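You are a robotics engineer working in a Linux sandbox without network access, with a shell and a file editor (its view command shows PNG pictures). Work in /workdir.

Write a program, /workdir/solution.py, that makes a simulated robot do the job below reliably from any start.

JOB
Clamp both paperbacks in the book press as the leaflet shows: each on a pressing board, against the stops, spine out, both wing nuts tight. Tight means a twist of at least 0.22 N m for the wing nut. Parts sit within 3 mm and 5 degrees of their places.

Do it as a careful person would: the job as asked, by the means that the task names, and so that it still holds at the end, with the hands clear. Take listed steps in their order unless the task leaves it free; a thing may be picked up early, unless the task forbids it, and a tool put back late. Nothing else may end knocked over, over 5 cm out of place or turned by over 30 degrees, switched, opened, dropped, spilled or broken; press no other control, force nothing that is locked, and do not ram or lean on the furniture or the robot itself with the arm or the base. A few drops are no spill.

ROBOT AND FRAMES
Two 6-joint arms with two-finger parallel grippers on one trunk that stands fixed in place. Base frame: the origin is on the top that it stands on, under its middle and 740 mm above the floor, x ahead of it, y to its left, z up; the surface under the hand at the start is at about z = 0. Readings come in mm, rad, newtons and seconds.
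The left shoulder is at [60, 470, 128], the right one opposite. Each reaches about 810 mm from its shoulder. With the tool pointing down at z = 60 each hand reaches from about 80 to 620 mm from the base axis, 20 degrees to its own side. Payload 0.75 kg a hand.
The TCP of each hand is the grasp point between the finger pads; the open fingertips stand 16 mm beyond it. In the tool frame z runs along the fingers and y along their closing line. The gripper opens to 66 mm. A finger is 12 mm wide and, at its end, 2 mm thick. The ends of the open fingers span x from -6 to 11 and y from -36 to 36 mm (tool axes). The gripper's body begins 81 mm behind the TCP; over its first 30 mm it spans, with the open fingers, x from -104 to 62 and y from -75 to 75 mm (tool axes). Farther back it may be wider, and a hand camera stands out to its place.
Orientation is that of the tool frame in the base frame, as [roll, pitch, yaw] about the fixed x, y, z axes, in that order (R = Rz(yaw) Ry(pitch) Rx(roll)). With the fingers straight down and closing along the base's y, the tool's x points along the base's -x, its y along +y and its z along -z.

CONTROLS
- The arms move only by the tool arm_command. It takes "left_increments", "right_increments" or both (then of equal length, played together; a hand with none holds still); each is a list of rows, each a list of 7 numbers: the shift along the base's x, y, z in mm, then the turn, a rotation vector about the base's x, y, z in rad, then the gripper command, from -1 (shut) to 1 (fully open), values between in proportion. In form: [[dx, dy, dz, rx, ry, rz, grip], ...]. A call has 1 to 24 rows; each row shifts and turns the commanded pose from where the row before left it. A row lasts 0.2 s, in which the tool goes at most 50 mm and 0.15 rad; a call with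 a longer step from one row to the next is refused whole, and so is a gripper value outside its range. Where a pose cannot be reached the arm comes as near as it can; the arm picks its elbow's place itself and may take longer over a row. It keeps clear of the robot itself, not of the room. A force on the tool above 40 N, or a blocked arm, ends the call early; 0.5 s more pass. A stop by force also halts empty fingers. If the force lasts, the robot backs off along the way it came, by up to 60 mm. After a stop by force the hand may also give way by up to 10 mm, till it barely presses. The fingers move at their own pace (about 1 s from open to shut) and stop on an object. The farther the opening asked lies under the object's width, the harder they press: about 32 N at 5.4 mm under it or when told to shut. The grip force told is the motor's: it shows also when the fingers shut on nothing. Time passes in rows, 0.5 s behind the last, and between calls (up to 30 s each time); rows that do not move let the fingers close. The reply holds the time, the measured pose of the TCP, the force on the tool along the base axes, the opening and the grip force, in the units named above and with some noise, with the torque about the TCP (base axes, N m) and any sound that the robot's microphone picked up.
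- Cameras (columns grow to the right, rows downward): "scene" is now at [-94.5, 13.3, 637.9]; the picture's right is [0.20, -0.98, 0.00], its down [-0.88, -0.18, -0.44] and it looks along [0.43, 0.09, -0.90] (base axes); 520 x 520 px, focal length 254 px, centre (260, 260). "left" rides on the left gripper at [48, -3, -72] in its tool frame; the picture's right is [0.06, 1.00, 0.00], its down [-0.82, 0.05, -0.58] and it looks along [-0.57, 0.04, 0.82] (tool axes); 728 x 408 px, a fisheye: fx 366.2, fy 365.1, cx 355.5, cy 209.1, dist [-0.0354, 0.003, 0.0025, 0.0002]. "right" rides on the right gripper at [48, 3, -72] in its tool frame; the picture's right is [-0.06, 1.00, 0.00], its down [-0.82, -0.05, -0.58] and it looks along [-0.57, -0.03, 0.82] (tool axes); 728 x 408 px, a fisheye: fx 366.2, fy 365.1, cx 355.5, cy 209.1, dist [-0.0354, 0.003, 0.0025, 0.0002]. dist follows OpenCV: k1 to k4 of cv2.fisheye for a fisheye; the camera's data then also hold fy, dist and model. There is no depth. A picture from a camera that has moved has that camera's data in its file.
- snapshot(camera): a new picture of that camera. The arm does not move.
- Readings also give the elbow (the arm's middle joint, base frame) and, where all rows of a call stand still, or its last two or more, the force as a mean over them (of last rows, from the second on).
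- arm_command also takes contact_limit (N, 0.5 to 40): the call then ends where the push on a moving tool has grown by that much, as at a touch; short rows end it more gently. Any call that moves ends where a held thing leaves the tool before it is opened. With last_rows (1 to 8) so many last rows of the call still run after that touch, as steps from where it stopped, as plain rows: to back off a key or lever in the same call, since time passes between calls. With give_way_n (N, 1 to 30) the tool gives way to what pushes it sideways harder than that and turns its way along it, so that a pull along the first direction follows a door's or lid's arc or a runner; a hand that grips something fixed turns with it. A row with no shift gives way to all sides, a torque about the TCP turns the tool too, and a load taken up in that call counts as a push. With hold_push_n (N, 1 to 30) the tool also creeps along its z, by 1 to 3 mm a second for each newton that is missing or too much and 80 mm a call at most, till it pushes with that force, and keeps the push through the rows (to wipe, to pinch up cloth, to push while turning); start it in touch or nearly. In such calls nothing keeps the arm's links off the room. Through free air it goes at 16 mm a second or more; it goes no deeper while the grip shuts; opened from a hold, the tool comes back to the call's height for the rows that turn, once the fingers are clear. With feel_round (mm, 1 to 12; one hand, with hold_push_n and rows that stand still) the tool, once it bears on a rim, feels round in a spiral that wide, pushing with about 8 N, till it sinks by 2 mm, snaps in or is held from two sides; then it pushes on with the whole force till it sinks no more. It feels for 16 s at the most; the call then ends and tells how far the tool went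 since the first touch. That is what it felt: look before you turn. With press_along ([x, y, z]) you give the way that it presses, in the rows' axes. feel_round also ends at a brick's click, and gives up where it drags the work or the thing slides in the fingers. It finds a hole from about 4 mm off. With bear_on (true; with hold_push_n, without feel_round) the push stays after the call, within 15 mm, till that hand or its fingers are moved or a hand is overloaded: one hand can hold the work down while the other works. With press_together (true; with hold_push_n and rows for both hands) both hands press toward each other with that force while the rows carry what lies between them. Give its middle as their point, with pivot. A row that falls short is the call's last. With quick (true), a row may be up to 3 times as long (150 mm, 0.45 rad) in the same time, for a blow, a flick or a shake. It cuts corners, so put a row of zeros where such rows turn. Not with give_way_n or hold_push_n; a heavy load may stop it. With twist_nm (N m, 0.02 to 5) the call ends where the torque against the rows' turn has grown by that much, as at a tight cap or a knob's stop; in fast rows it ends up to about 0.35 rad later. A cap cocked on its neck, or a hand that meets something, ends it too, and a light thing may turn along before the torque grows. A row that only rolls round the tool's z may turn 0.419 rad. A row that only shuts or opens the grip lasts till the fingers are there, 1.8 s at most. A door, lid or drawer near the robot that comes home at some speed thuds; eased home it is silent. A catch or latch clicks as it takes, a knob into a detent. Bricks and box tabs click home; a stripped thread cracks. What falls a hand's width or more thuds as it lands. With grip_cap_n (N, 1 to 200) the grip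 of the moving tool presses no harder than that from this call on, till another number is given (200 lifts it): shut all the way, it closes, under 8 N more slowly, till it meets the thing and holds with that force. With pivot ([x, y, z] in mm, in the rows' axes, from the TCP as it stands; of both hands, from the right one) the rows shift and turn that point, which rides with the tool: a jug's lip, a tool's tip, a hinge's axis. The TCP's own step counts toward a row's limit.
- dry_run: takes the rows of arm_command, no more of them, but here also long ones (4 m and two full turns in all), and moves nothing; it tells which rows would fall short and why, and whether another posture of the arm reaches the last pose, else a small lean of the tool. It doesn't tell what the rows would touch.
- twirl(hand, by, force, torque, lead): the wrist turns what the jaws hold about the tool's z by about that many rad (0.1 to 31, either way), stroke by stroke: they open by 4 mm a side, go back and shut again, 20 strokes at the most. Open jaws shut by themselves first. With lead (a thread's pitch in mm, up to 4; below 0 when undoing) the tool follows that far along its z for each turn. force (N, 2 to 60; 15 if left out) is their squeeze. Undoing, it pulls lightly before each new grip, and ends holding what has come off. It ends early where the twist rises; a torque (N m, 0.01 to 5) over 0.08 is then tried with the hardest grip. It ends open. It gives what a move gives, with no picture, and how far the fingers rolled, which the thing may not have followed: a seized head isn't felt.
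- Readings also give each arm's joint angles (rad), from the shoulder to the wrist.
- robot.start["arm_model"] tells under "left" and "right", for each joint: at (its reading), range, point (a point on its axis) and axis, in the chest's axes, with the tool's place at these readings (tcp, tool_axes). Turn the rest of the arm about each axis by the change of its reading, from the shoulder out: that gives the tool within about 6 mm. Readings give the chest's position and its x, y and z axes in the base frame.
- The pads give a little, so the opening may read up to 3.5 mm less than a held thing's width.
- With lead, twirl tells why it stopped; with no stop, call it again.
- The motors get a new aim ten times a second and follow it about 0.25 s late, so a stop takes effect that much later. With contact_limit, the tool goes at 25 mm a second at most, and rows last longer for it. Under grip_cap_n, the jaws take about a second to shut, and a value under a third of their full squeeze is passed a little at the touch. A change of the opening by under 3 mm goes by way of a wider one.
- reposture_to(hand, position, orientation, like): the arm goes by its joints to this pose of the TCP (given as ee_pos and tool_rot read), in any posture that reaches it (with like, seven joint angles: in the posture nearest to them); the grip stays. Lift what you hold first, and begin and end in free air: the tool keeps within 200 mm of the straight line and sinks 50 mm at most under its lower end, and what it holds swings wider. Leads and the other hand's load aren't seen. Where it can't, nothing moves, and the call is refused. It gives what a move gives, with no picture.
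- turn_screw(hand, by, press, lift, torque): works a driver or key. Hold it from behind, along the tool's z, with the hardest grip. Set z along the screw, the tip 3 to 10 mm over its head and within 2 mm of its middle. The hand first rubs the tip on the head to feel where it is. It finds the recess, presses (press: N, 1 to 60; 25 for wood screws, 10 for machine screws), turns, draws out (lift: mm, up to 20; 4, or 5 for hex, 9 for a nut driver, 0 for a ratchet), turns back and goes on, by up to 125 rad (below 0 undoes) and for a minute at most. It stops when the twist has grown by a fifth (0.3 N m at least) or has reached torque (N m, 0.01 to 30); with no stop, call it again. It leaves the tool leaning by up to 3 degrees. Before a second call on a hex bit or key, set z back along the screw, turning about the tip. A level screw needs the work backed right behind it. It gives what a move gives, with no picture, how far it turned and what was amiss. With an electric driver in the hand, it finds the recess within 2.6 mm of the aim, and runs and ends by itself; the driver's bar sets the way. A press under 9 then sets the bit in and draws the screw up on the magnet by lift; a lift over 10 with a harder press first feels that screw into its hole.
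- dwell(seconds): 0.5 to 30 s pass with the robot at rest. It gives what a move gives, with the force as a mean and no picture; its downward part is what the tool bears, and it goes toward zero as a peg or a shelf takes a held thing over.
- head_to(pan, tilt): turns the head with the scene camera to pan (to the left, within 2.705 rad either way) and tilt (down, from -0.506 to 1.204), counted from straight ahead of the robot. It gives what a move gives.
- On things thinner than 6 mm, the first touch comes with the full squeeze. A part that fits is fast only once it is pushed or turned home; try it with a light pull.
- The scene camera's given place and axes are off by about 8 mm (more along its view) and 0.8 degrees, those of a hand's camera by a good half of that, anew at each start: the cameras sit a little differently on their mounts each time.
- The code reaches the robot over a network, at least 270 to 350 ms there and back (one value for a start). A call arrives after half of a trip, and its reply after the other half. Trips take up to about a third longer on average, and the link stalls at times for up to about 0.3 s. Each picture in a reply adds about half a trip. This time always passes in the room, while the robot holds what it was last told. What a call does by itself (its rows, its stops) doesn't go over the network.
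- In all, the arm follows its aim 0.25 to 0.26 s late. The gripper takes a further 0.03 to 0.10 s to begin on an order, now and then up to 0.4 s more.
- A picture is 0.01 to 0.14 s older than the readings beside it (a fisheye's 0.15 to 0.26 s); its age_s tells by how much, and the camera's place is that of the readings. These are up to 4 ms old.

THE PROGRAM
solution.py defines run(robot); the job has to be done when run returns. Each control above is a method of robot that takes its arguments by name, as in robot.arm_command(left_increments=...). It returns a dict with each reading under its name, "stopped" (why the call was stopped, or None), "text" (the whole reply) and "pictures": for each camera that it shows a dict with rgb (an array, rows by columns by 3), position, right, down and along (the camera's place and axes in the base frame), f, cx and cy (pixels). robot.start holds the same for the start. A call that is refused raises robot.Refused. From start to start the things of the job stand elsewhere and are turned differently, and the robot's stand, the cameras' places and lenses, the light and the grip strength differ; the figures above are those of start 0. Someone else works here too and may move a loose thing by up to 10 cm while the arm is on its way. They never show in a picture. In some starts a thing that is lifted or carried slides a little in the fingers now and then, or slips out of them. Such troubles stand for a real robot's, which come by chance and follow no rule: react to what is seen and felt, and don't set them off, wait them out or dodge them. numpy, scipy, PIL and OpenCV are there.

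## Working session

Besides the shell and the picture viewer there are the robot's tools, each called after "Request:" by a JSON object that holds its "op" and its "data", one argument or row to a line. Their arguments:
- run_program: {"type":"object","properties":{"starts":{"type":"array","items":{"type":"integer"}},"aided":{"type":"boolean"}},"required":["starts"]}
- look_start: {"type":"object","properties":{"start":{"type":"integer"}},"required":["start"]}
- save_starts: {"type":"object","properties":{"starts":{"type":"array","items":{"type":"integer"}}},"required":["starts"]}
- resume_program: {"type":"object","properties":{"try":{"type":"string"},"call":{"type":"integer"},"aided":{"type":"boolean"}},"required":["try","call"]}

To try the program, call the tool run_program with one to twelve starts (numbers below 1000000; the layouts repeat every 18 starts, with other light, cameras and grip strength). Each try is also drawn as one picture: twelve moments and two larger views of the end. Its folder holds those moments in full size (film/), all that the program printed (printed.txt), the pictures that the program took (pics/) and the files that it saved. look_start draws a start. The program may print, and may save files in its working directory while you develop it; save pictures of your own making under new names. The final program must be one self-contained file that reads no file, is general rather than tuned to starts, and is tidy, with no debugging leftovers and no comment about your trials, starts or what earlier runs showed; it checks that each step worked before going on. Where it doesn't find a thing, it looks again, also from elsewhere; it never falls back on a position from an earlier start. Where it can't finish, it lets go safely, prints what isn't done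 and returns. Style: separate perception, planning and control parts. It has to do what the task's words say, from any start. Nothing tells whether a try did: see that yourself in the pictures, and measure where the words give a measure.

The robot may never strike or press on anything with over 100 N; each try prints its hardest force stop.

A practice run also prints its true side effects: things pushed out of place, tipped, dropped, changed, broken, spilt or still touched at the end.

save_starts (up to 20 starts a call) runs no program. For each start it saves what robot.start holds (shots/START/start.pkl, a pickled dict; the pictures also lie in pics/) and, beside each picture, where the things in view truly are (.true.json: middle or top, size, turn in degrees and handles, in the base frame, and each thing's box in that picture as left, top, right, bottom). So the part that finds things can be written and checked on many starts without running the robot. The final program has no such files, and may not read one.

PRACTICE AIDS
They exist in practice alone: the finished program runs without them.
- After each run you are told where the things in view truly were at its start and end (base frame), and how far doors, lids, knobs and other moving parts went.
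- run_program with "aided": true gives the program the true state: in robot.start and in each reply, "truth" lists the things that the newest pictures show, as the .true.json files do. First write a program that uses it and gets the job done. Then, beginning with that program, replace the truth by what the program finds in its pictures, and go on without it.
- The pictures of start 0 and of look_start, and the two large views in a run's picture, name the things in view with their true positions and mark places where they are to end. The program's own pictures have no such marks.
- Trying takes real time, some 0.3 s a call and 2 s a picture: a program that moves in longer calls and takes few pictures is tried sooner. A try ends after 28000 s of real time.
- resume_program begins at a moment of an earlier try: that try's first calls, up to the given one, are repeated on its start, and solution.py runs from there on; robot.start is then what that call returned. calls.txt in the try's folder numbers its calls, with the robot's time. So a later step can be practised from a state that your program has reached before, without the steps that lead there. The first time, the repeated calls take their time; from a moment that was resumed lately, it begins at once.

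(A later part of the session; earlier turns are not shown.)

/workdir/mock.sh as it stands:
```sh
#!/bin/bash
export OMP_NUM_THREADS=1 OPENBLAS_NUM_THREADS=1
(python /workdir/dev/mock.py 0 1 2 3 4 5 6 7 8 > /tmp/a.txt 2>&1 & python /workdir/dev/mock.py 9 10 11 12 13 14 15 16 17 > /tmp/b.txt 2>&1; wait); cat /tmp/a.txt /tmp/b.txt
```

Request:
{"op": "resume_program", "data": {
  "try": "046_start107",
  "call": 488
}}

```text
start 107: the program ran to its end; ended at 1740 s after 317 calls; force stops 0; side effects: none; picture: runs/047_start107/film.png
truly, at the start (base frame, mm): press base middle [361.0, 16.0, 67.0], turned -10.0 degrees; pressing board middle [277.0, 266.0, 27.0], turned -57.0 degrees; green paperback middle [410.0, -135.0, 61.0], turned -90.0 degrees; pressing board middle [376.0, 330.0, 27.0], turned -57.0 degrees; pink paperback middle [410.0, -190.0, 61.0], turned -90.0 degrees; press platen middle [267.0, -220.0, 43.0], turned -90.0 degrees; wing nut middle [370.0, -280.0, 20.0], turned -90.0 degrees; wing nut middle [484.0, -269.0, 20.0], turned -136.0 degrees; press parts holder middle [355.0, -220.0, 15.0], turned -90.0 degrees; book press leaflet middle [621.0, 43.0, 133.0], turned -88.0 degrees; board rest middle [326.0, 298.0, 11.0], turned -57.0 degrees; chalk packet middle [680.0, -385.0, 70.0], turned -93.0 degrees; book pocket packet middle [660.0, -505.0, 85.0], turned -88.0 degrees; eraser packet middle [680.0, -385.0, 42.0], turned -88.0 degrees; carbon paper packet middle [660.0, -505.0, 51.0], turned -91.0 degrees; staple packet middle [680.0, -385.0, 14.0], turned -91.0 degrees
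truly, at the end (base frame, mm): press base middle [363.0, 18.0, 67.0], turned -9.0 degrees; pressing board middle [363.0, 19.0, 54.0], turned -9.0 degrees; green paperback middle [363.0, 13.0, 69.0], turned 163.0 degrees; pressing board middle [364.0, 17.0, 83.0], turned -9.0 degrees; pink paperback middle [361.0, 12.0, 96.0], turned 65.0 degrees; press platen middle [362.0, 17.0, 126.0], turned 171.0 degrees; wing nut middle [274.0, 33.0, 133.0], turned 46.0 degrees; wing nut middle [452.0, 4.0, 133.0], turned 35.0 degrees; board rest middle [326.0, 298.0, 11.0], turned -57.0 degrees; press parts holder middle [355.0, -220.0, 15.0], turned -90.0 degrees
left 0
```

```bash
cd /workdir; grep -E 'joint diff|STEP|TURN|PRINT' runs/047_start107/log.txt | cut -c1-400; grep -E 'see (left|right) (wing nut|press) OK' runs/047_start107/log.txt | cut -c1-170 | tail -24; ls -la --time-style=full-iso runs/047_start107 | awk '{print $7,$9}' | sort | sed -n '2,4p;$p'
```

```text
[  0] left joint diff [0. 0. 0. 0. 0. 0.]
[  0] right joint diff [0. 0. 0. 0. 0. 0.]
[488] STEP 8 tighten t 1146.9 cpu 1
[512] TURN 1 right lean 20 limit 0.24 False level 122.0 off [-0.4  3.5 10.9] 42:0.06 54:0.08 66:0.10 78:0.10 89:0.05 102:0.03 113:0.08 125:0.11 137:0.09 149:0.03 162:0.08 173:0.13 186:0.07 197:0.08 210:0.06 222:0.08 199:-0.02
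[537] TURN 0 left lean 0 limit 0.24 False level 122.1 off [-0.1  0.   8.9] 42:0.08 54:0.07 66:0.07 78:0.10 90:0.08 102:0.08 114:0.09 126:0.11 138:0.07 150:0.06 162:0.09 174:0.09 185:0.07 198:0.07 210:0.06 222:0.11 200:-0.07
[561] TURN 1 right lean 20 limit 0.24 False level 121.6 off [ 1.6 -3.2  9.2] 42:0.05 54:0.10 66:0.07 78:0.00 90:0.06 102:0.08 114:0.11 126:0.02 138:0.04 150:0.05 162:0.09 174:0.10 186:0.12 198:0.08 210:0.07 222:0.07 200:-0.05
[588] TURN 0 left lean 0 limit 0.24 False level 121.5 off [-0.1  0.8 11.9] 42:0.07 54:0.09 66:0.02 78:0.06 90:0.12 102:0.10 114:0.12 126:0.08 138:0.09 150:0.09 162:0.09 174:0.07 186:0.10 198:0.09 210:0.12 222:0.09 234:0.06 212:-0.02
[612] TURN 1 right lean 20 limit 0.24 False level 121.1 off [-2.2  3.2  9.1] 41:0.09 54:0.03 66:0.08 78:0.06 90:0.08 102:0.02 114:0.08 126:0.05 138:0.04 149:0.15 162:0.09 174:0.09 186:0.09 197:0.10 210:0.08 222:0.05 199:-0.02
[635] TURN 0 left lean 0 limit 0.24 False level 121.1 off [ 0.4  0.2 10.1] 42:0.07 54:0.09 66:0.08 77:0.08 90:0.08 102:0.07 114:0.08 126:0.06 138:0.08 149:0.11 162:0.10 174:0.11 186:0.06 198:0.10 210:0.09 222:0.09 199:-0.02
[660] TURN 1 right lean 20 limit 0.24 False level 120.7 off [ 0.9 -2.4  9.3] 42:0.05 54:0.05 65:0.05 78:0.10 90:0.10 102:0.05 114:0.08 126:0.03 138:0.12 150:0.08 162:0.11 174:0.09 186:0.07 198:-0.02 210:0.01 222:0.08 199:-0.05
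[682] TURN 0 left lean 0 limit 0.24 True level 120.5 off [-0.6  0.2 11.2] 41:0.06 53:0.06 65:0.07 77:0.07 89:0.10 101:0.08 113:0.06 125:0.07 137:0.12 149:0.13 161:0.15 173:0.14 184:0.26 163:-0.05
[709] TURN 1 right lean 20 limit 0.24 False level 120.1 off [-0.2  2.4  8.9] 41:0.06 53:0.07 65:0.11 77:0.05 89:0.10 101:0.03 114:0.08 125:0.06 137:0.04 149:0.02 161:0.09 173:0.10 186:0.04 197:0.10 209:0.15 221:0.08 233:0.03 211:-0.10
[734] TURN 1 right lean 20 limit 0.24 True level 119.9 off [-2.7 -1.2 10.5] 42:0.06 53:0.12 65:0.12 78:0.10 90:0.16 102:0.13 114:0.16 125:0.18 128:0.18 131:0.18 134:0.11 146:0.18 149:0.13 161:0.17 165:0.11 177:0.06 188:0.19 191:0.25 169:-0.03
[746] TURN 0 left lean 0 limit 0.48 True level 120.4 off [0.3 0.3 9.2] 42:0.03 46:0.10 50:0.16 54:0.52 40:0.04 29:-0.03
[778] TURN 1 left lean 20 limit 0.48 True level 119.7 off [-2.5 -2.9  8.3] 42:0.12 46:0.17 50:0.26 52:0.25 53:0.18 54:0.27 56:0.28 56:0.31 58:0.33 59:0.30 60:0.39 61:0.35 62:0.40 63:0.39 64:0.35 66:0.40 67:0.40 68:0.40 69:0.44 70:0.45 71:0.52 57:-0.01 46:0.00
[792] TURN 0 left lean 0 limit 0.432 True level 120.4 off [0.2 0.9 9.5] 42:0.08 46:0.19 47:0.14 52:0.40 52:0.56 43:-0.01 32:-0.00
[804] TURN 1 left lean 20 limit 0.432 True level 119.6 off [-1.3 -3.5 10.3] 42:0.05 47:0.09 50:0.43 51:0.51 30:-0.05
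[804] STEP 9 park t 1733.8 cpu 26
[805] PRINT left 0
[541]  see right wing nut OK (139 0.81 0.14) chi 1 d [-1.   0.7  0.2 -0.  -0.4 -2.9] at [447.4   2.4 131.7] yaw 110.0 up [-0.1 -0.3 57.3] 
[541]  see right press OK (39 0.67 0.83) chi 3 d [ 0.3 -1.  -0.7  0.2  0.2  1.2] at [357.3  16.5  65.7] yaw -9.2 up [ 0.4  0.1 57.3] 
[565]  see left wing nut OK (156 0.81 0.33) chi 0 d [ 0.1  1.6 -0.3  0.   0.2 -4.5] at [268.8  32.2 133. ] yaw 2.1 up [ 0.3 -0.3 57.3] 
[565]  see left press OK (118 0.93 0.71) chi 1 d [-0.   0.7 -0.6  0.1  0.2  0.4] at [357.4  17.8  65.7] yaw -9.2 up [ 0.4  0.1 57.3] 
[592]  see right wing nut OK (143 0.80 0.15) chi 2 d [  0.1  -1.2   0.5   0.1  -0.  -11.2] at [446.5   3.2 131.3] yaw -71.1 up [-0.1 -0.3 57.3] 
[592]  see right press OK (54 0.93 0.70) chi 5 d [ 0.4  0.  -0.5  0.1  0.3  0.5] at [356.7  17.1  65.7] yaw -9.1 up [ 0.4  0.1 57.3] 
[616]  see left wing nut OK (150 0.82 0.34) chi 1 d [-0.8 -0.9 -0.3 -0.4  0.  -7.5] at [269.   32.  132.4] yaw 172.7 up [ 0.2 -0.5 57.3] 
[616]  see left press OK (146 0.94 0.59) chi 1 d [ 0.1  0.4 -0.7  0.   0.1  0.2] at [357.7  17.6  65.7] yaw -9.2 up [ 0.4  0.  57.3] 
[639]  see right wing nut OK (141 0.83 0.20) chi 2 d [ -0.3   0.9   0.3  -0.1  -0.  -13.5] at [446.9   3.1 130.8] yaw 105.3 up [-0.  -0.3 57.3] 
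[639]  see right press OK (54 0.91 0.73) chi 6 d [ 0.1  0.2 -0.6  0.2  0.3  0.5] at [357.3  17.3  65.7] yaw -9.2 up [ 0.4  0.  57.3] 
[664]  see left wing nut OK (145 0.81 0.35) chi 1 d [ 1.2  1.3 -0.1  0.1  0.1 -8.1] at [269.8  32.7 131.9] yaw -5.1 up [ 0.1 -0.5 57.3] 
[664]  see left press OK (149 0.79 0.69) chi 0 d [ 0.1  0.8  0.1  0.1 -0.   0.4] at [358.3  18.2  65.7] yaw -9.2 up [ 0.4  0.  57.3] 
[686]  see right wing nut OK (143 0.74 0.26) (143 0.77 0.28) chi 12 d [ 1.1 -1.6 -0.4  0.6 -0.3 30.8] at [447.4   3.  130.2] yaw -33.7 up [-0.4 -0.4 57.3] 
[686]  see right press OK (82 0.74 0.79) chi 3 d [-0.1 -0.   0.   0.2  0.4  0.4] at [357.7  17.   65.7] yaw -9.2 up [ 0.4  0.  57.3] 
[712]  see right wing nut OK (111 0.89 0.32) chi 3 d [ 1.1  0.1 -0.3 -1.3 -0.2  0.2] at [446.5   2.7 129.6] yaw -167.0 up [-0.1 -1.1 57.3] 
[712]  see right press OK (88 0.93 0.82) chi 8 d [ 0.1  0.3 -1.3 -0.2  0.2  0.4] at [356.8  16.8  65.7] yaw -9.0 up [ 0.4  0.  57.3] 
[737]  see left wing nut OK (100 0.87 0.62) chi 3 d [-1.4 -0.3 -0.3 -0.3 -1.3  4.8] at [269.   32.1 131.3] yaw -132.5 up [ 1.   0.  57.3] 
[737]  see left press OK (100 0.83 0.97) chi 2 d [ 0.1  0.5 -0.2  0.3  0.1  0.2] at [357.5  17.6  65.7] yaw -9.1 up [ 0.4  0.  57.3] 
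[750]  see left wing nut OK (147 0.88 0.36) chi 1 d [-0.4  0.6 -1.  -0.2 -0.   2.7] at [446.8   3.8 129.3] yaw 56.3 up [-0.1 -0.9 57.3] 
[750]  see left press OK (100 0.78 0.96) chi 4 d [-0.2  0.7  0.3  0.1  0.4 -0. ] at [357.2  17.8  65.7] yaw -9.3 up [ 0.4  0.  57.3] 
[782]  see left wing nut OK (124 0.86 0.50) chi 1 d [-0.3  0.4  0.5 -0.3 -0.4  1.4] at [269.1  32.3 131.3] yaw -133.2 up [ 1.3  0.1 57.3] 
[782]  see left press OK (92 0.84 0.95) chi 1 d [ 0.1  0.4 -0.3 -0.   0.   0.1] at [357.7  18.   65.7] yaw -9.2 up [ 0.4  0.  57.3] 
[796]  see left wing nut OK (147 0.86 0.35) chi 3 d [-0.1  0.  -1.5 -0.5  0.8 -1.2] at [447.3   4.  129. ] yaw 36.0 up [-0.1 -0.2 57.3] 
[796]  see left press OK (88 0.66 0.87) chi 2 d [-0.2  0.4  0.2  0.1  0.2  0.1] at [357.7  18.   65.7] yaw -9.2 up [ 0.4  0.  57.3] 
00:00:00.000000000 calls.txt
00:00:00.000000000 film.png
13:20:40.773327140 ..
13:52:18.037396484 .
```

```bash
cd /workdir; for s in 102 103 104 105 107 108 109 110 111 112 113; do echo "== $s"; grep -E 'SEATED|PUSHED' runs/046_start$s/log.txt | cut -c7-60 | tr '\n' ';'; echo; done; for s in 111 112 113; do echo "== $s"; grep -E 'STEP|STOPPED|PRINT|PLAN|SOUND|EXAMINE|SLIDE|DRAG|NOROUTE' runs/046_start$s/log.txt | cut -c1-170 | head -48; done
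```

```text
== 102
PUSHED 0 True [-1.1 -0.9 -0.2];SEATED [-1.1 -0.9 -0.2];PUSHED 0 True [-1.4 -0.4  0.3];SEATED [-1.4 -0.4  0.3];
== 103
PUSHED 0 True [ 0.1 -0.4  0. ];SEATED [ 0.1 -0.4  0. ];PUSHED 0 True [-0.7 -0.6 -0.1];SEATED [-0.7 -0.6 -0.1];
== 104
PUSHED 0 True [-0.2 -1.3  0.4];SEATED [-0.2 -1.3  0.4];PUSHED 0 True [-1.6 -1.1  0.3];SEATED [-1.6 -1.1  0.3];
== 105
PUSHED 0 True [ 3.8 -1.5 -0.4];PUSHED 1.0 True [ 0.6 -0.4 -0. ];SEATED [ 0.6 -0.4 -0. ];PUSHED 0 True [ 3.9 -0.1 -0.4];PUSHED 1.0 True [-0.4 -1.1 -0.1];SEATED [-0.4 -1.1 -0.1];
== 107
PUSHED 0 True [-2.  -0.7  0.1];PUSHED -1.0 True [ 1.3 -0.6  0.1];SEATED [ 1.3 -0.6  0.1];PUSHED 0 True [-1.6 -0.8  0.1];SEATED [-1.6 -0.8  0.1];
== 108
PUSHED 0 True [ 1.1 -1.3  0.1];SEATED [ 1.1 -1.3  0.1];PUSHED 0 True [ 1.2 -0.9  0.1];SEATED [ 1.2 -0.9  0.1];
== 109
PUSHED 0 True [ 1.7 -0.3  0.3];SEATED [ 1.7 -0.3  0.3];PUSHED 0 True [-0.9 -0.4  0.2];SEATED [-0.9 -0.4  0.2];
== 110
PUSHED 0 True [-1.1 -1.1 -0.6];SEATED [-1.1 -1.1 -0.6];PUSHED 0 True [ 0.4 -0.8 -0.5];SEATED [ 0.4 -0.8 -0.5];
== 111
PUSHED 0 True [-0.1 -1.1  0. ];SEATED [-0.1 -1.1  0. ];PUSHED 0 True [-0.4 -0.7  0. ];SEATED [-0.4 -0.7  0. ];
== 112
PUSHED 0 True [ 0.7 -1.3  0.2];SEATED [ 0.7 -1.3  0.2];PUSHED 0 True [-2.1 -0.9  0.2];PUSHED -1.0 True [ 0.1 -0.3 -0.2];SEATED [ 0.1 -0.3 -0.2];
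== 113
PUSHED 0 True [ 1.9 -0.7  0.1];PUSHED 1.0 True [ 1.1 -0.4 -0.1];SEATED [ 1.1 -0.4 -0.1];PUSHED 0 True [ 7.6 -0.6  0.5];PUSHED 1.0 True [-0.9 -0.4 -0.2];SEATED [-0.9 -0.4 -0.2];
== 111
[  0] STEP 0 calibrate t 0.0 cpu 0
[ 29] STEP 1 fit_plate t 86.3 cpu 12
[ 29] PLAN pressing board places 0 0.0s ('left', 'grasp', [0], 'final', array([288.4,  63.5,  56. ,   0. ,  -0. ,   2.6]))
[ 43] STOPPED arm_command stopped in row 9 (left hand): the held thing left the tool; the commanded pose is now the measured one
[ 43] PRINT Trouble: the left hand was stopped in row 9 (left hand): the held thing left the tool; the commanded pose is now the measured one.
[ 52] PLAN pressing board places 0 0.0s ('left', 'grasp', [0], 'final', array([289.5,  62.9,  56. ,  -0. ,  -0.1,   2.7]))
[ 97] STEP 2 seat_book t 241.4 cpu 23
[ 97] PLAN green paperback places 0 0.0s None
[100] PLAN green paperback places 862 0.3s ('right', 'grasp', [3], 'via', array([130. ,   0. ,  52.5, -69.3, -69.3,  69.3]))
[122] PLAN green paperback places 0 0.0s ('left', 'grasp', [10], 'final', array([ 289.1,   76.4,   98.6,   -1.2,   56.3, -168.2]))
[166] STEP 3 fit_plate t 394.0 cpu 31
[166] PLAN pressing board places 0 0.0s ('left', 'grasp', [0], 'final', array([290. ,  62.6,  85.2,   0. ,  -0.1,   2.7]))
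[210] STEP 4 seat_book t 495.1 cpu 37
[210] PLAN pink paperback places 0 0.0s None
[213] PLAN pink paperback places 898 0.2s ('right', 'grasp', [3], 'via', array([130. ,   0. ,  52.5, -69.3, -69.3,  69.3]))
[237] PLAN pink paperback places 0 0.0s ('left', 'grasp', [10], 'final', array([ 289.6,   77.4,  126.7,   -1.2,   56.3, -168.1]))
[283] STEP 5 fit_plate t 650.4 cpu 45
[283] PLAN platen places 0 0.0s None
[286] PLAN platen places 220 0.1s ('right', 'grasp', [10], 'via', array([ 100., -120.,    0.,   -0.,   -0.,  -90.]))
[309] PLAN platen places 0 0.0s ('left', 'grasp', [1], 'final', array([290. ,  62.7, 111.4,  -0. ,  -0.1,   2.7]))
[316] PLAN platen places 0 0.0s ('left', 'grasp', [3], 'final', array([ 290.4,   62.9,  111.5,    0.2,   -0. , -177.2]))
[348] STEP 6 screw_on t 780.4 cpu 53
[353] EXAMINE [ 335.5 -278.1   10.4] [('wing ', [330, -275, 19], 90, '-0.00 1.00'), ('wing ', [556, -235, 16], 168, '-0.01 1.00')]
[353] PLAN wing nut places 0 0.1s ('right', 'grasp', [5], 'final', array([200.5,  58.5, 128.3,   0. ,  -0.1, -42.2]))
[446] STEP 7 screw_on t 1032.5 cpu 73
[446] PLAN wing nut places 0 0.1s ('right', 'grasp', [3], 'final', array([380.5,  67.2, 128.7,  -0.2,  -0.1, 137.8]))
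[450] PLAN wing nut places 0 0.1s ('right', 'grasp', [34], 'final', array([ 380.6,   67.3,  128.7,    0.2,   -0.1, -117.2]))
[537] STEP 8 tighten t 1261.0 cpu 89
[802] STOPPED arm_command stopped in row 3 (left hand): the held thing left the tool; the commanded pose is now the measured one
[813] STOPPED arm_command stopped in row 4 (left hand): the held thing left the tool; the commanded pose is now the measured one
[815] STEP 9 park t 1791.9 cpu 113
[817] PRINT Both paperbacks are clamped.
== 112
[  0] STEP 0 calibrate t 0.0 cpu 1
[ 28] STEP 1 fit_plate t 76.8 cpu 12
[ 28] PLAN pressing board places 0 0.0s ('left', 'grasp', [0], 'final', array([239.4, 133.2,  56. ,  -0.1,  -0.1, 176.3]))
[ 82] STEP 2 seat_book t 204.4 cpu 20
[ 82] PLAN green paperback places 0 0.0s None
[ 86] PLAN green paperback places 680 0.1s ('right', 'grasp', [4], 'via', array([160. ,   0. ,  52.5, -90. ,  -0. ,  -0. ]))
[107] PLAN green paperback places 0 0.0s ('left', 'grasp', [10], 'final', array([241. , 147. ,  98.4,  -1.9, -56.1, 167.3]))
[152] STEP 3 fit_plate t 360.2 cpu 28
[152] PLAN pressing board places 0 0.0s ('left', 'grasp', [0], 'final', array([239.9, 133.1,  84.9,  -0.1,  -0.2, 176.2]))
[192] STEP 4 seat_book t 451.1 cpu 34
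[192] PLAN pink paperback places 0 0.0s None
[196] PLAN pink paperback places 670 0.1s ('right', 'grasp', [3], 'via', array([160. ,   0. ,  52.5, -90. ,  -0. ,  -0. ]))
[210] STOPPED arm_command stopped in row 9 (right hand): the held thing left the tool; the commanded pose is now the measured one
[210] PRINT Trouble: the right hand was stopped in row 9 (right hand): the held thing left the tool; the commanded pose is now the measured one.
[223] EXAMINE [402.7 -53.5  63.4] [('pink ', [399, -92, 38], 179, '-0.01 1.00')]
[223] PLAN pink paperback places 0 0.0s None
[226] PLAN pink paperback places 662 0.1s None
[228] SLIDE [-32.9  62.4   0. ]
[237] EXAMINE [374.6 -42.5  38.7] [('pink ', [379, -45, 30], 179, '-0.02 0.91')]
[237] DRAG [-32.9  62.4   0. ] [378.8 -45.4  29.7] edge -73
[237] SLIDE [-55.8  45.4   0. ]
[246] EXAMINE [334.2  -9.1  29.7] [('pink ', [361, -34, 27], -179, '-0.02 0.95')]
[246] DRAG [-55.8  45.4   0. ] [360.9 -33.9  27.4] edge -73
[246] SLIDE [-52.9  33.9   0. ]
[255] EXAMINE [318.6  -6.8  27.4] []
[257] EXAMINE [318.6  -6.8  27.4] [('pink ', [348, -27, 27], -175, '0.01 0.94')]
[257] DRAG [-52.9  33.9   0. ] [347.9 -26.8  26.9] edge -73
[257] SLIDE [-69.9  11.8   0. ]
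[266] EXAMINE [292.  -17.4  26.9] []
[268] EXAMINE [292.  -17.4  26.9] []
[273] EXAMINE [333.8 -41.1  65.6] [('pink ', [324, -25, 25], -169, '0.02 0.95')]
[273] DRAG [-69.9  11.8   0. ] [324.4 -25.   25. ] edge -73
[273] SLIDE [-61.4  10.    0. ]
[282] EXAMINE [275.3 -17.   25. ] []
[284] EXAMINE [275.3 -17.   25. ] [('pink ', [304, -22, 15], -163, '0.04 1.00')]
[284] DRAG [-61.4  10.    0. ] [303.7 -22.4  14.9] edge -73
[284] SLIDE [-55.7  37.4   0. ]
[292] DRAG [-55.7  37.4   0. ] [294.6 -16.9  14.5] edge -73
[292] SLIDE [-46.6  31.9   0. ]
[300] DRAG [-46.6  31.9   0. ] [294.  -16.4  13.9] edge -73
[300] SLIDE [-61.   31.4   0. ]
[308] DRAG [-61.   31.4   0. ] [281.6 -12.6  13.2] edge -73
[308] SLIDE [-63.6  27.6   0. ]
[316] DRAG [-63.6  27.6   0. ] [272.5 -10.3  13.1] edge -73
[316] SLIDE [-69.5  10.3   0. ]
[324] DRAG [-69.5  10.3   0. ] [263.7 -10.4  12.9] edge -73
[324] SLIDE [-60.7 -34.6   0. ]
[332] DRAG [-60.7 -34.6   0. ] [256.6 -17.6  13.3] edge -73
== 113
[  0] STEP 0 calibrate t 0.0 cpu 1
[ 28] STEP 1 fit_plate t 79.3 cpu 12
[ 28] PLAN pressing board places 0 0.0s ('left', 'grasp', [0], 'final', array([364.9,  21.3,  56. ,  -0. ,   0. ,  11.2]))
[ 76] STEP 2 seat_book t 183.5 cpu 17
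[ 76] PLAN green paperback places 0 0.0s None
[ 79] PLAN green paperback places 1158 0.2s ('right', 'grasp', [3], 'via', array([130. ,   0. ,  52.5, -80.9, -46.7,  46.7]))
[ 93] STOPPED arm_command stopped in row 8 (right hand): the held thing left the tool; the commanded pose is now the measured one
[ 93] PRINT Trouble: the right hand was stopped in row 8 (right hand): the held thing left the tool; the commanded pose is now the measured one.
[106] EXAMINE [ 408.5 -133.4   58.6] [('green', [410, -133, 62], -179, '0.01 -0.00')]
[106] PLAN green paperback places 0 0.0s None
[109] PLAN green paperback places 1150 0.2s ('right', 'grasp', [3], 'via', array([190. ,   0. ,  52.5, -69.3, -69.3,  69.3]))
[131] PLAN green paperback places 0 0.0s ('left', 'grasp', [10], 'final', array([ 363.9,   35.2,   98.3,   -5.1,   53.8, -160.6]))
[187] STEP 3 fit_plate t 427.6 cpu 38
[187] PLAN pressing board places 0 0.0s ('left', 'grasp', [0], 'final', array([366.8,  21.6,  84.9,   0. ,  -0.1,  11.2]))
[248] STEP 4 seat_book t 569.2 cpu 48
[248] PLAN pink paperback places 0 0.0s None
[251] PLAN pink paperback places 1168 0.2s ('right', 'grasp', [3], 'via', array([190. ,   0. ,  52.5, -69.3, -69.3,  69.3]))
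[272] PLAN pink paperback places 0 0.0s ('left', 'grasp', [10], 'final', array([ 364.2,   36.3,  126.3,   -5. ,   53.8, -160.6]))
[323] STEP 5 fit_plate t 730.6 cpu 56
[323] PLAN platen places 0 0.0s ('right', 'grasp', [13], 'final', array([366.8,  22. , 111. ,   0. ,  -0.2,  11.1]))
[358] STEP 6 screw_on t 802.8 cpu 61
[362] EXAMINE [ 371.1 -322.4   18.1] [('wing ', [373, -322, 18], -146, '0.04 1.00')]
[362] PLAN wing nut places 0 0.1s ('right', 'grasp', [10], 'final', array([277.9,   3.8, 127.9,   0. ,  -0.2, -19. ]))
[451] STEP 7 screw_on t 1043.6 cpu 80
[460] EXAMINE [ 534.7 -295.5   28.1] [('wing ', [279, 4, 134], -2, '0.01 1.00'), ('wing ', [552, -303, 10], -75, '0.01 1.00')]
[460] PLAN wing nut places 0 0.1s None
[463] PLAN wing nut places 4211 6.5s ('right', 'grasp', [1], 'via', array([ 100., -150.,    0.,    0.,    0.,    0.]))
[482] PLAN wing nut places 0 0.1s ('left', 'grasp', [3], 'final', array([455.4,  38.3, 128.7,  -0.1,  -0.2,  56.1]))
[575] STEP 8 tighten t 1373.5 cpu 115
[756] STOPPED arm_command stopped in row 4 (left hand): the held thing left the tool; the commanded pose is now the measured one
[774] STOPPED arm_command stopped in row 3 (left hand): the held thing left the tool; the commanded pose is now the measured one
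[833] STEP 9 park t 1855.0 cpu 136
[834] PRINT Both paperbacks are clamped.
```

```bash
cd /workdir; grep -E 'STEP|STOPPED|PRINT|PLAN|SOUND|EXAMINE|DRAG|NOROUTE' runs/046_start112/log.txt | cut -c1-150 | awk -F'[][]' '$2>325' | head -44; grep -E 'TURN' runs/046_start111/log.txt | tail -6 | cut -c1-250
```

```text
[332] DRAG [-60.7 -34.6   0. ] [256.6 -17.6  13.3] edge -73
[340] DRAG [-68.6 -12.4   0. ] [246.6 -19.8  13.4] edge -73
[348] DRAG [-58.6  34.8   0. ] [218.8  -4.6  14.1] edge -73
[356] DRAG [-60.8 -25.4   0. ] [204.8 -11.3  13.3] edge -73
[364] DRAG [-61.8 -33.7   0. ] [193.8 -16.8  13.4] edge -73
[372] DRAG [-50.8 -28.2   0. ] [188.4 -21.   13. ] edge -73
[380] DRAG [-45.4 -24.    0. ] [182.5 -23.9  13.1] edge -73
[388] DRAG [-54.5 -36.1   0. ] [167.5 -34.1  11.9] edge -73
[396] DRAG [-54.5 -40.9   0. ] [145.5 -51.5  11.6] edge -73
[404] DRAG [-32.5 -23.5   0. ] [118.9 -68.7   8.8] edge -73
[406] EXAMINE [118.9 -68.7   8.8] [('pink ', [118, -70, 9], -117, '-0.00 1.00')]
[406] PRINT Trouble: no hand can bring the pink paperback to its place.
[414] PLAN pink paperback places 0 0.0s None
[416] PLAN pink paperback places 1502 0.2s None
[426] DRAG [-20.4 -20.5   0. ] [105.3 -87.5   8.5] edge -73
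[434] DRAG [-22.3 -32.5   0. ] [  65.7 -156.6    8.4] edge -73
[442] DRAG [-57.7   6.6   0. ] [  32.3 -115.6    9.4] edge -73
[450] DRAG [  5.7 -34.4   0. ] [  36.5 -145.8    8.3] edge -73
[458] DRAG [-58.5 -19.2   0. ] [ -15.9 -163.9    7.8] edge -73
[466] DRAG [-36.1  13.9   0. ] [ -46.6 -154.1    7.7] edge -73
[486] PLAN pink paperback places 3736 0.6s ('right', 'grasp', [], 'via', array([ 280. ,    0. ,   52.5,   -0. , -127.3,  127.3]))
[498] EXAMINE [281.   -0.2  52.5] [('pink ', [278, 4, 47], 180, '0.00 -0.07')]
[498] PLAN pink paperback places 0 0.0s ('left', 'grasp', [9], 'final', array([241.2, 147.8, 126.2,  -1.9, -56.1, 167.4]))
[556] STEP 5 fit_plate t 1342.9 cpu 170
[560] EXAMINE [ 204.8 -190.5   43.5] [('plate', [207, -191, 38], 18, '0.09 0.97')]
[560] PLAN platen places 0 0.0s None
[563] PLAN platen places 20 0.0s ('right', 'grasp', [3], 'via', array([100., -90.,   0.,   0.,   0.,  60.]))
[584] PLAN platen places 0 0.0s ('left', 'grasp', [4], 'final', array([240.5, 132.8, 110.8,   0.1,  -0.1,  -3.6]))
[591] PLAN platen places 0 0.0s ('left', 'grasp', [7], 'final', array([240.6, 132.8, 110.8,   0.1,  -0.1,  -3.6]))
[626] STEP 6 screw_on t 1491.9 cpu 184
[631] EXAMINE [ 339.8 -223.3   21.5] [('wing ', [349, -207, 18], 50, '0.01 1.00'), ('wing ', [512, -212, 66], -179, '-0.07 1.00')]
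[631] PLAN wing nut places 0 0.3s ('right', 'grasp', [31], 'final', array([150.8, 138.4, 127.7,   0.1,  -0. , -78.6]))
[735] STEP 7 screw_on t 1750.7 cpu 207
[735] PLAN wing nut places 0 0.2s ('right', 'grasp', [2], 'final', array([330. , 127.2, 127.8,   0. ,  -0.1, 131.4]))
[740] PLAN wing nut places 0 0.1s ('right', 'grasp', [26], 'final', array([330. , 127.2, 127.8,   0.1,  -0.1,  86.4]))
[840] STEP 8 tighten t 2011.0 cpu 228
[1010] STOPPED arm_command stopped in row 3 (left hand): the held thing left the tool; the commanded pose is now the measured one
[1031] STOPPED arm_command stopped in row 3 (left hand): the held thing left the tool; the commanded pose is now the measured one
[1049] STOPPED arm_command stopped in row 3 (left hand): the held thing left the tool; the commanded pose is now the measured one
[1061] STOPPED arm_command stopped in row 3 (left hand): the held thing left the tool; the commanded pose is now the measured one
[1063] STEP 9 park t 2405.5 cpu 247
[1065] PRINT Both paperbacks are clamped.
[744] TURN 1 left lean 4 limit 0.24 False level 119.4 off [ 1.1 -0.2 13.6] 41:0.03 53:0.10 65:0.11 77:0.10 89:0.08 101:0.10 113:0.07 125:0.06 137:0.11 149:0.06 161:0.10 173:0.09 185:0.06 197:0.09 209:0.10 221:0.11 199:-0.09
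[757] TURN 1 left lean 4 limit 0.24 True level 119.4 off [ 0.4 -0.1 10.4] 41:0.08 53:0.06 65:0.08 77:0.13 88:0.27 67:-0.04
[769] TURN 0 left lean 0 limit 0.48 True level 120.2 off [-0.3  0.  10.8] 42:0.06 47:0.15 51:0.15 55:0.45 56:0.49 35:-0.05
[790] TURN 1 left lean 4 limit 0.48 True level 119.4 off [ 1.2 -0.2  7.9] 41:-0.01 46:0.06 51:0.06 55:0.33 56:0.33 57:0.37 58:0.37 59:0.38 61:0.18 62:0.32 63:0.42 64:0.43 65:0.42 66:0.52 45:-0.02
[804] TURN 0 left lean 0 limit 0.432 True level 120.4 off [ 0.6  0.3 10.4] 42:-0.00 46:0.10 51:0.17 52:0.25 52:0.35 53:0.47 41:0.04 30:-0.04
[815] TURN 1 left lean 4 limit 0.432 True level 119.6 off [-0.1  0.4 10. ] 42:0.05 46:0.04 50:0.16 54:0.50 40:0.05 29:-0.03
```

```bash
cd /workdir; for f in runs/04[0-5]_*/log.txt; do grep -A6 SWUNG $f | grep -E 'SWUNG|pressing board' | head -2 | sed -E 's/.*SWUNG/SWUNG/; s/.*pressing board (OK|FAIL).*held/\1/' | tr '\n' ' ' | cut -c1-190 | grep . ; done; cat dev/drop.py | head -12 | cut -c1-200
```

```text
SWUNG {'at': 0.3839628735694126, 'n': 3, 'cap': 4.452239274887568} [265.5 404.8 273.9] FAIL [ 0.6  0.1  0.9  0.3 -0.2 -0.1] 
SWUNG {'at': 0.8656113735291119, 'n': 4, 'cap': 5.595316152311567} [321.4 116.7 275.1] FAIL [ -2.5   0.3 -17.7  -0.2 -12.5   0.3] 
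SWUNG {'at': 0.7451138585250191, 'n': 8, 'cap': 5.1225955232803395} [364.3 261.8 296.1] FAIL [ 1.4 -0.1 -9.9 -0.1 -7.3  0.1] 
SWUNG {'at': 0.7639524808083127, 'n': 6, 'cap': 5.179947514513759} [133.2 129.3 319.6] FAIL [-0.2  0.1 -1.  -0.5  0.1 -0.1] 
SWUNG {'at': 0.3322362276550488, 'n': 7, 'cap': 3.016286979446244} [372.7 247.9 281.2] FAIL [-0.2  0.2 -0.8 -0.1  0.2  0.1] 
SWUNG {'at': 0.5750088792474195, 'n': 4, 'cap': 4.881625291378939} [415.5 336.3 296.9] FAIL [ 0.  -0.3  0.5 -0.3  0.1 -0.2] 
SWUNG {'at': 0.14870076832912488, 'n': 6, 'cap': 3.7665468186695485} [233.8 324.3 269.1] [ 49] PRINT Trouble: the pressing board slipped out. 
SWUNG {'at': 0.6920506688835965, 'n': 7, 'cap': 4.022691805381836} [359.3 359.6 291. ] FAIL [ 0.3 -0.1 -0.3 -0.7  0.1  0.1] 
SWUNG {'at': 0.21698692168856973, 'n': 7, 'cap': 3.8839082291478926} [428.6 458.8 258.8] FAIL [-0.4 -0.4 -0.2  0.3 -0.1  0.3] 
SWUNG {'at': 0.49185628503365464, 'n': 8, 'cap': 3.84693795813605} [350.8 412.6 284.5] FAIL [ 0.8  0.5 -0.3  0.   0.   0.3] 
SWUNG {'at': 0.7644859156938419, 'n': 4, 'cap': 5.311067363688572} [362.9 265.2 288.6] FAIL [ 0.1 -0.6  1.5  0.2 -0.1 -0.4] 
SWUNG {'at': 0.1395740494815872, 'n': 5, 'cap': 4.696546105638961} [230.9 230.6 255.9] FAIL [ 0.6 -0.2  0.3  0.8 -0.1 -0.2] 
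SWUNG {'at': 0.15388242994161666, 'n': 5, 'cap': 3.4716783623365393} [263.8 455.5 264.7] FAIL [ 0.1 -0.4  0.3  0.1  0.3 -0.2] 
SWUNG {'at': 0.6247733922205322, 'n': 5, 'cap': 4.807690390268884} [247.5 265.8 282. ] FAIL [ 0.6  0.   1.1  0.1  0.2 -0. ] 
# practice only: opens the fingers somewhere in the first travel after a lift
_call2=Link.call
def _dc(self,control,**k):
    a=_S.get('drop')
    if a and control=='arm_command' and _S.get('intravel'):
        key=[x for x in k if x.endswith('_increments')][0];h=key.split('_')[0];w=_S['job'].world
        if w.held(h) is a['thing'] and a['lifts']==0:
            rows=k[key]
            for i,r in enumerate(rows):
                a['left']-=np.linalg.norm(r[:3])
                if a['left']<0:
                    rows=[list(x) for x in rows[:i+4]]
```

```bash
cd /workdir && ./mk.sh && timeout 500 ./mock.sh 2>&1 | tail -30; wc -l src/*.py; cat final.sh mk.sh
```

```text
pr:L[0] gr:R[3] gr:L[10] pr:L[0] pi:R[3] pi:L[10] pl:R[3] pl:L[8] wi:R[5] l lean 0 wi:R[27] l lean 6 l lean 4 Both paperbacks are clamped.
start 3 calls 561 rows 3850 20s
pr:L[0] gr:R[4] gr:L[10] pr:L[0] pi:R[3] pi:L[10] pl:R[3] pl:L[9] wi:R[27] l lean 0 wi:R[33] l lean 0 Both paperbacks are clamped.
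start 4 calls 567 rows 3865 19s
pr:L[0] gr:R[3] gr:L[10] pr:L[0] pi:R[3] pi:L[10] pl:R[0] wi:R[4] r lean 6 wi:R[27] l lean 14 Both paperbacks are clamped.
start 5 calls 570 rows 3791 21s
pr:L[0] gr:R[2] gr:L[10] pr:L[0] pi:R[2] pi:L[10] pl:R[2] wi:R[1] r lean 0 wi:R[3] l lean 0 Both paperbacks are clamped.
start 6 calls 550 rows 3807 23s
pr:L[0] gr:R[4] pr:L[0] pi:R[3] pl:R[3] pl:L[4] wi:R[6] l lean 0 wi:R[6] l lean 0 Both paperbacks are clamped.
start 7 calls 517 rows 3544 21s
pr:L[0] gr:R[4] gr:L[3] pr:L[0] pi:R[3] pi:L[10] pl:R[3] pl:L[3] wi:R[6] l lean 6 l lean 8 wi:R[81] l lean 0 Both paperbacks are clamped.
start 8 calls 568 rows 3780 21s
pr:L[2] gr:R[5] pr:L[0] pi:R[5] pl:R[7] wi:R[0] r lean 0 wi:R[8] l lean 0 Both paperbacks are clamped.
start 9 calls 526 rows 3548 18s
pr:L[0] gr:R[4] pr:L[0] pi:R[3] pl:R[3] pl:L[5] wi:R[3] l lean 0 wi:R[2] l lean 0 Both paperbacks are clamped.
start 10 calls 536 rows 3608 21s
pr:L[0] gr:R[4] gr:L[10] pr:L[0] pi:R[3] pi:L[10] pl:R[3] pl:L[10] wi:R[6] l lean 0 wi:R[15] l lean 6 Both paperbacks are clamped.
start 11 calls 561 rows 3830 22s
pr:L[0] gr:R[4] gr:L[10] pr:L[0] pi:R[4] pi:L[10] pl:L[0] wi:R[3] l lean 0 wi:R[2] l lean 4 Both paperbacks are clamped.
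start 12 calls 544 rows 3694 22s
pr:L[0] gr:R[3] pr:L[0] pi:R[2] pl:R[3] pl:L[9] wi:R[3] l lean 0 wi:R[14] wi:L[15] l lean 0 Both paperbacks are clamped.
start 13 calls 544 rows 3691 25s
pr:L[2] gr:R[3] gr:L[10] pr:L[0] pi:R[3] pi:L[10] pl:L[0] wi:R[27] l lean 0 wi:R[56] l lean 0 Both paperbacks are clamped.
start 14 calls 550 rows 3741 21s
pr:L[0] gr:R[4] pr:L[0] pi:R[3] pl:R[6] wi:R[5] l lean 0 wi:R[2] l lean 0 Both paperbacks are clamped.
start 15 calls 492 rows 3423 19s
pr:L[0] gr:R[8] pr:L[0] pi:R[6] pl:R[3] pl:L[3] wi:R[3] l lean 0 wi:R[1] wi:L[0] l lean 0 Both paperbacks are clamped.
start 16 calls 564 rows 3692 27s
pr:L[0] gr:R[3] pr:L[0] pi:R[3] pl:R[3] pl:L[5] wi:R[5] l lean 0 wi:R[3] r lean 20 Both paperbacks are clamped.
start 17 calls 539 rows 3789 21s
   126 src/a_geom.py
   109 src/b2_things.py
   245 src/b_parts.py
   383 src/c_vision.py
    72 src/d_kin.py
   154 src/e2_eyes.py
   141 src/e_world.py
   110 src/f_drive.py
   141 src/g_route.py
    80 src/h_hand.py
   356 src/i_plan.py
   349 src/j_skills.py
   417 src/k_job.py
  2683 total
#!/bin/bash
cd /workdir; cat src/a_geom.py src/b_parts.py src/b2_things.py src/c_vision.py src/e_world.py src/e2_eyes.py src/d_kin.py src/g_route.py src/i_plan.py src/f_drive.py src/h_hand.py src/j_skills.py src/k_job.py > ${1:-solution.py}; python -m py_compile ${1:-solution.py}
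#!/bin/bash
cd /workdir; cat src/a_geom.py src/b_parts.py src/b2_things.py src/c_vision.py src/e_world.py src/e2_eyes.py src/d_kin.py src/g_route.py src/i_plan.py src/f_drive.py src/h_hand.py src/j_skills.py src/k_job.py dev/dbg.py "$@" > solution.py; python -m py_compile solution.py
```

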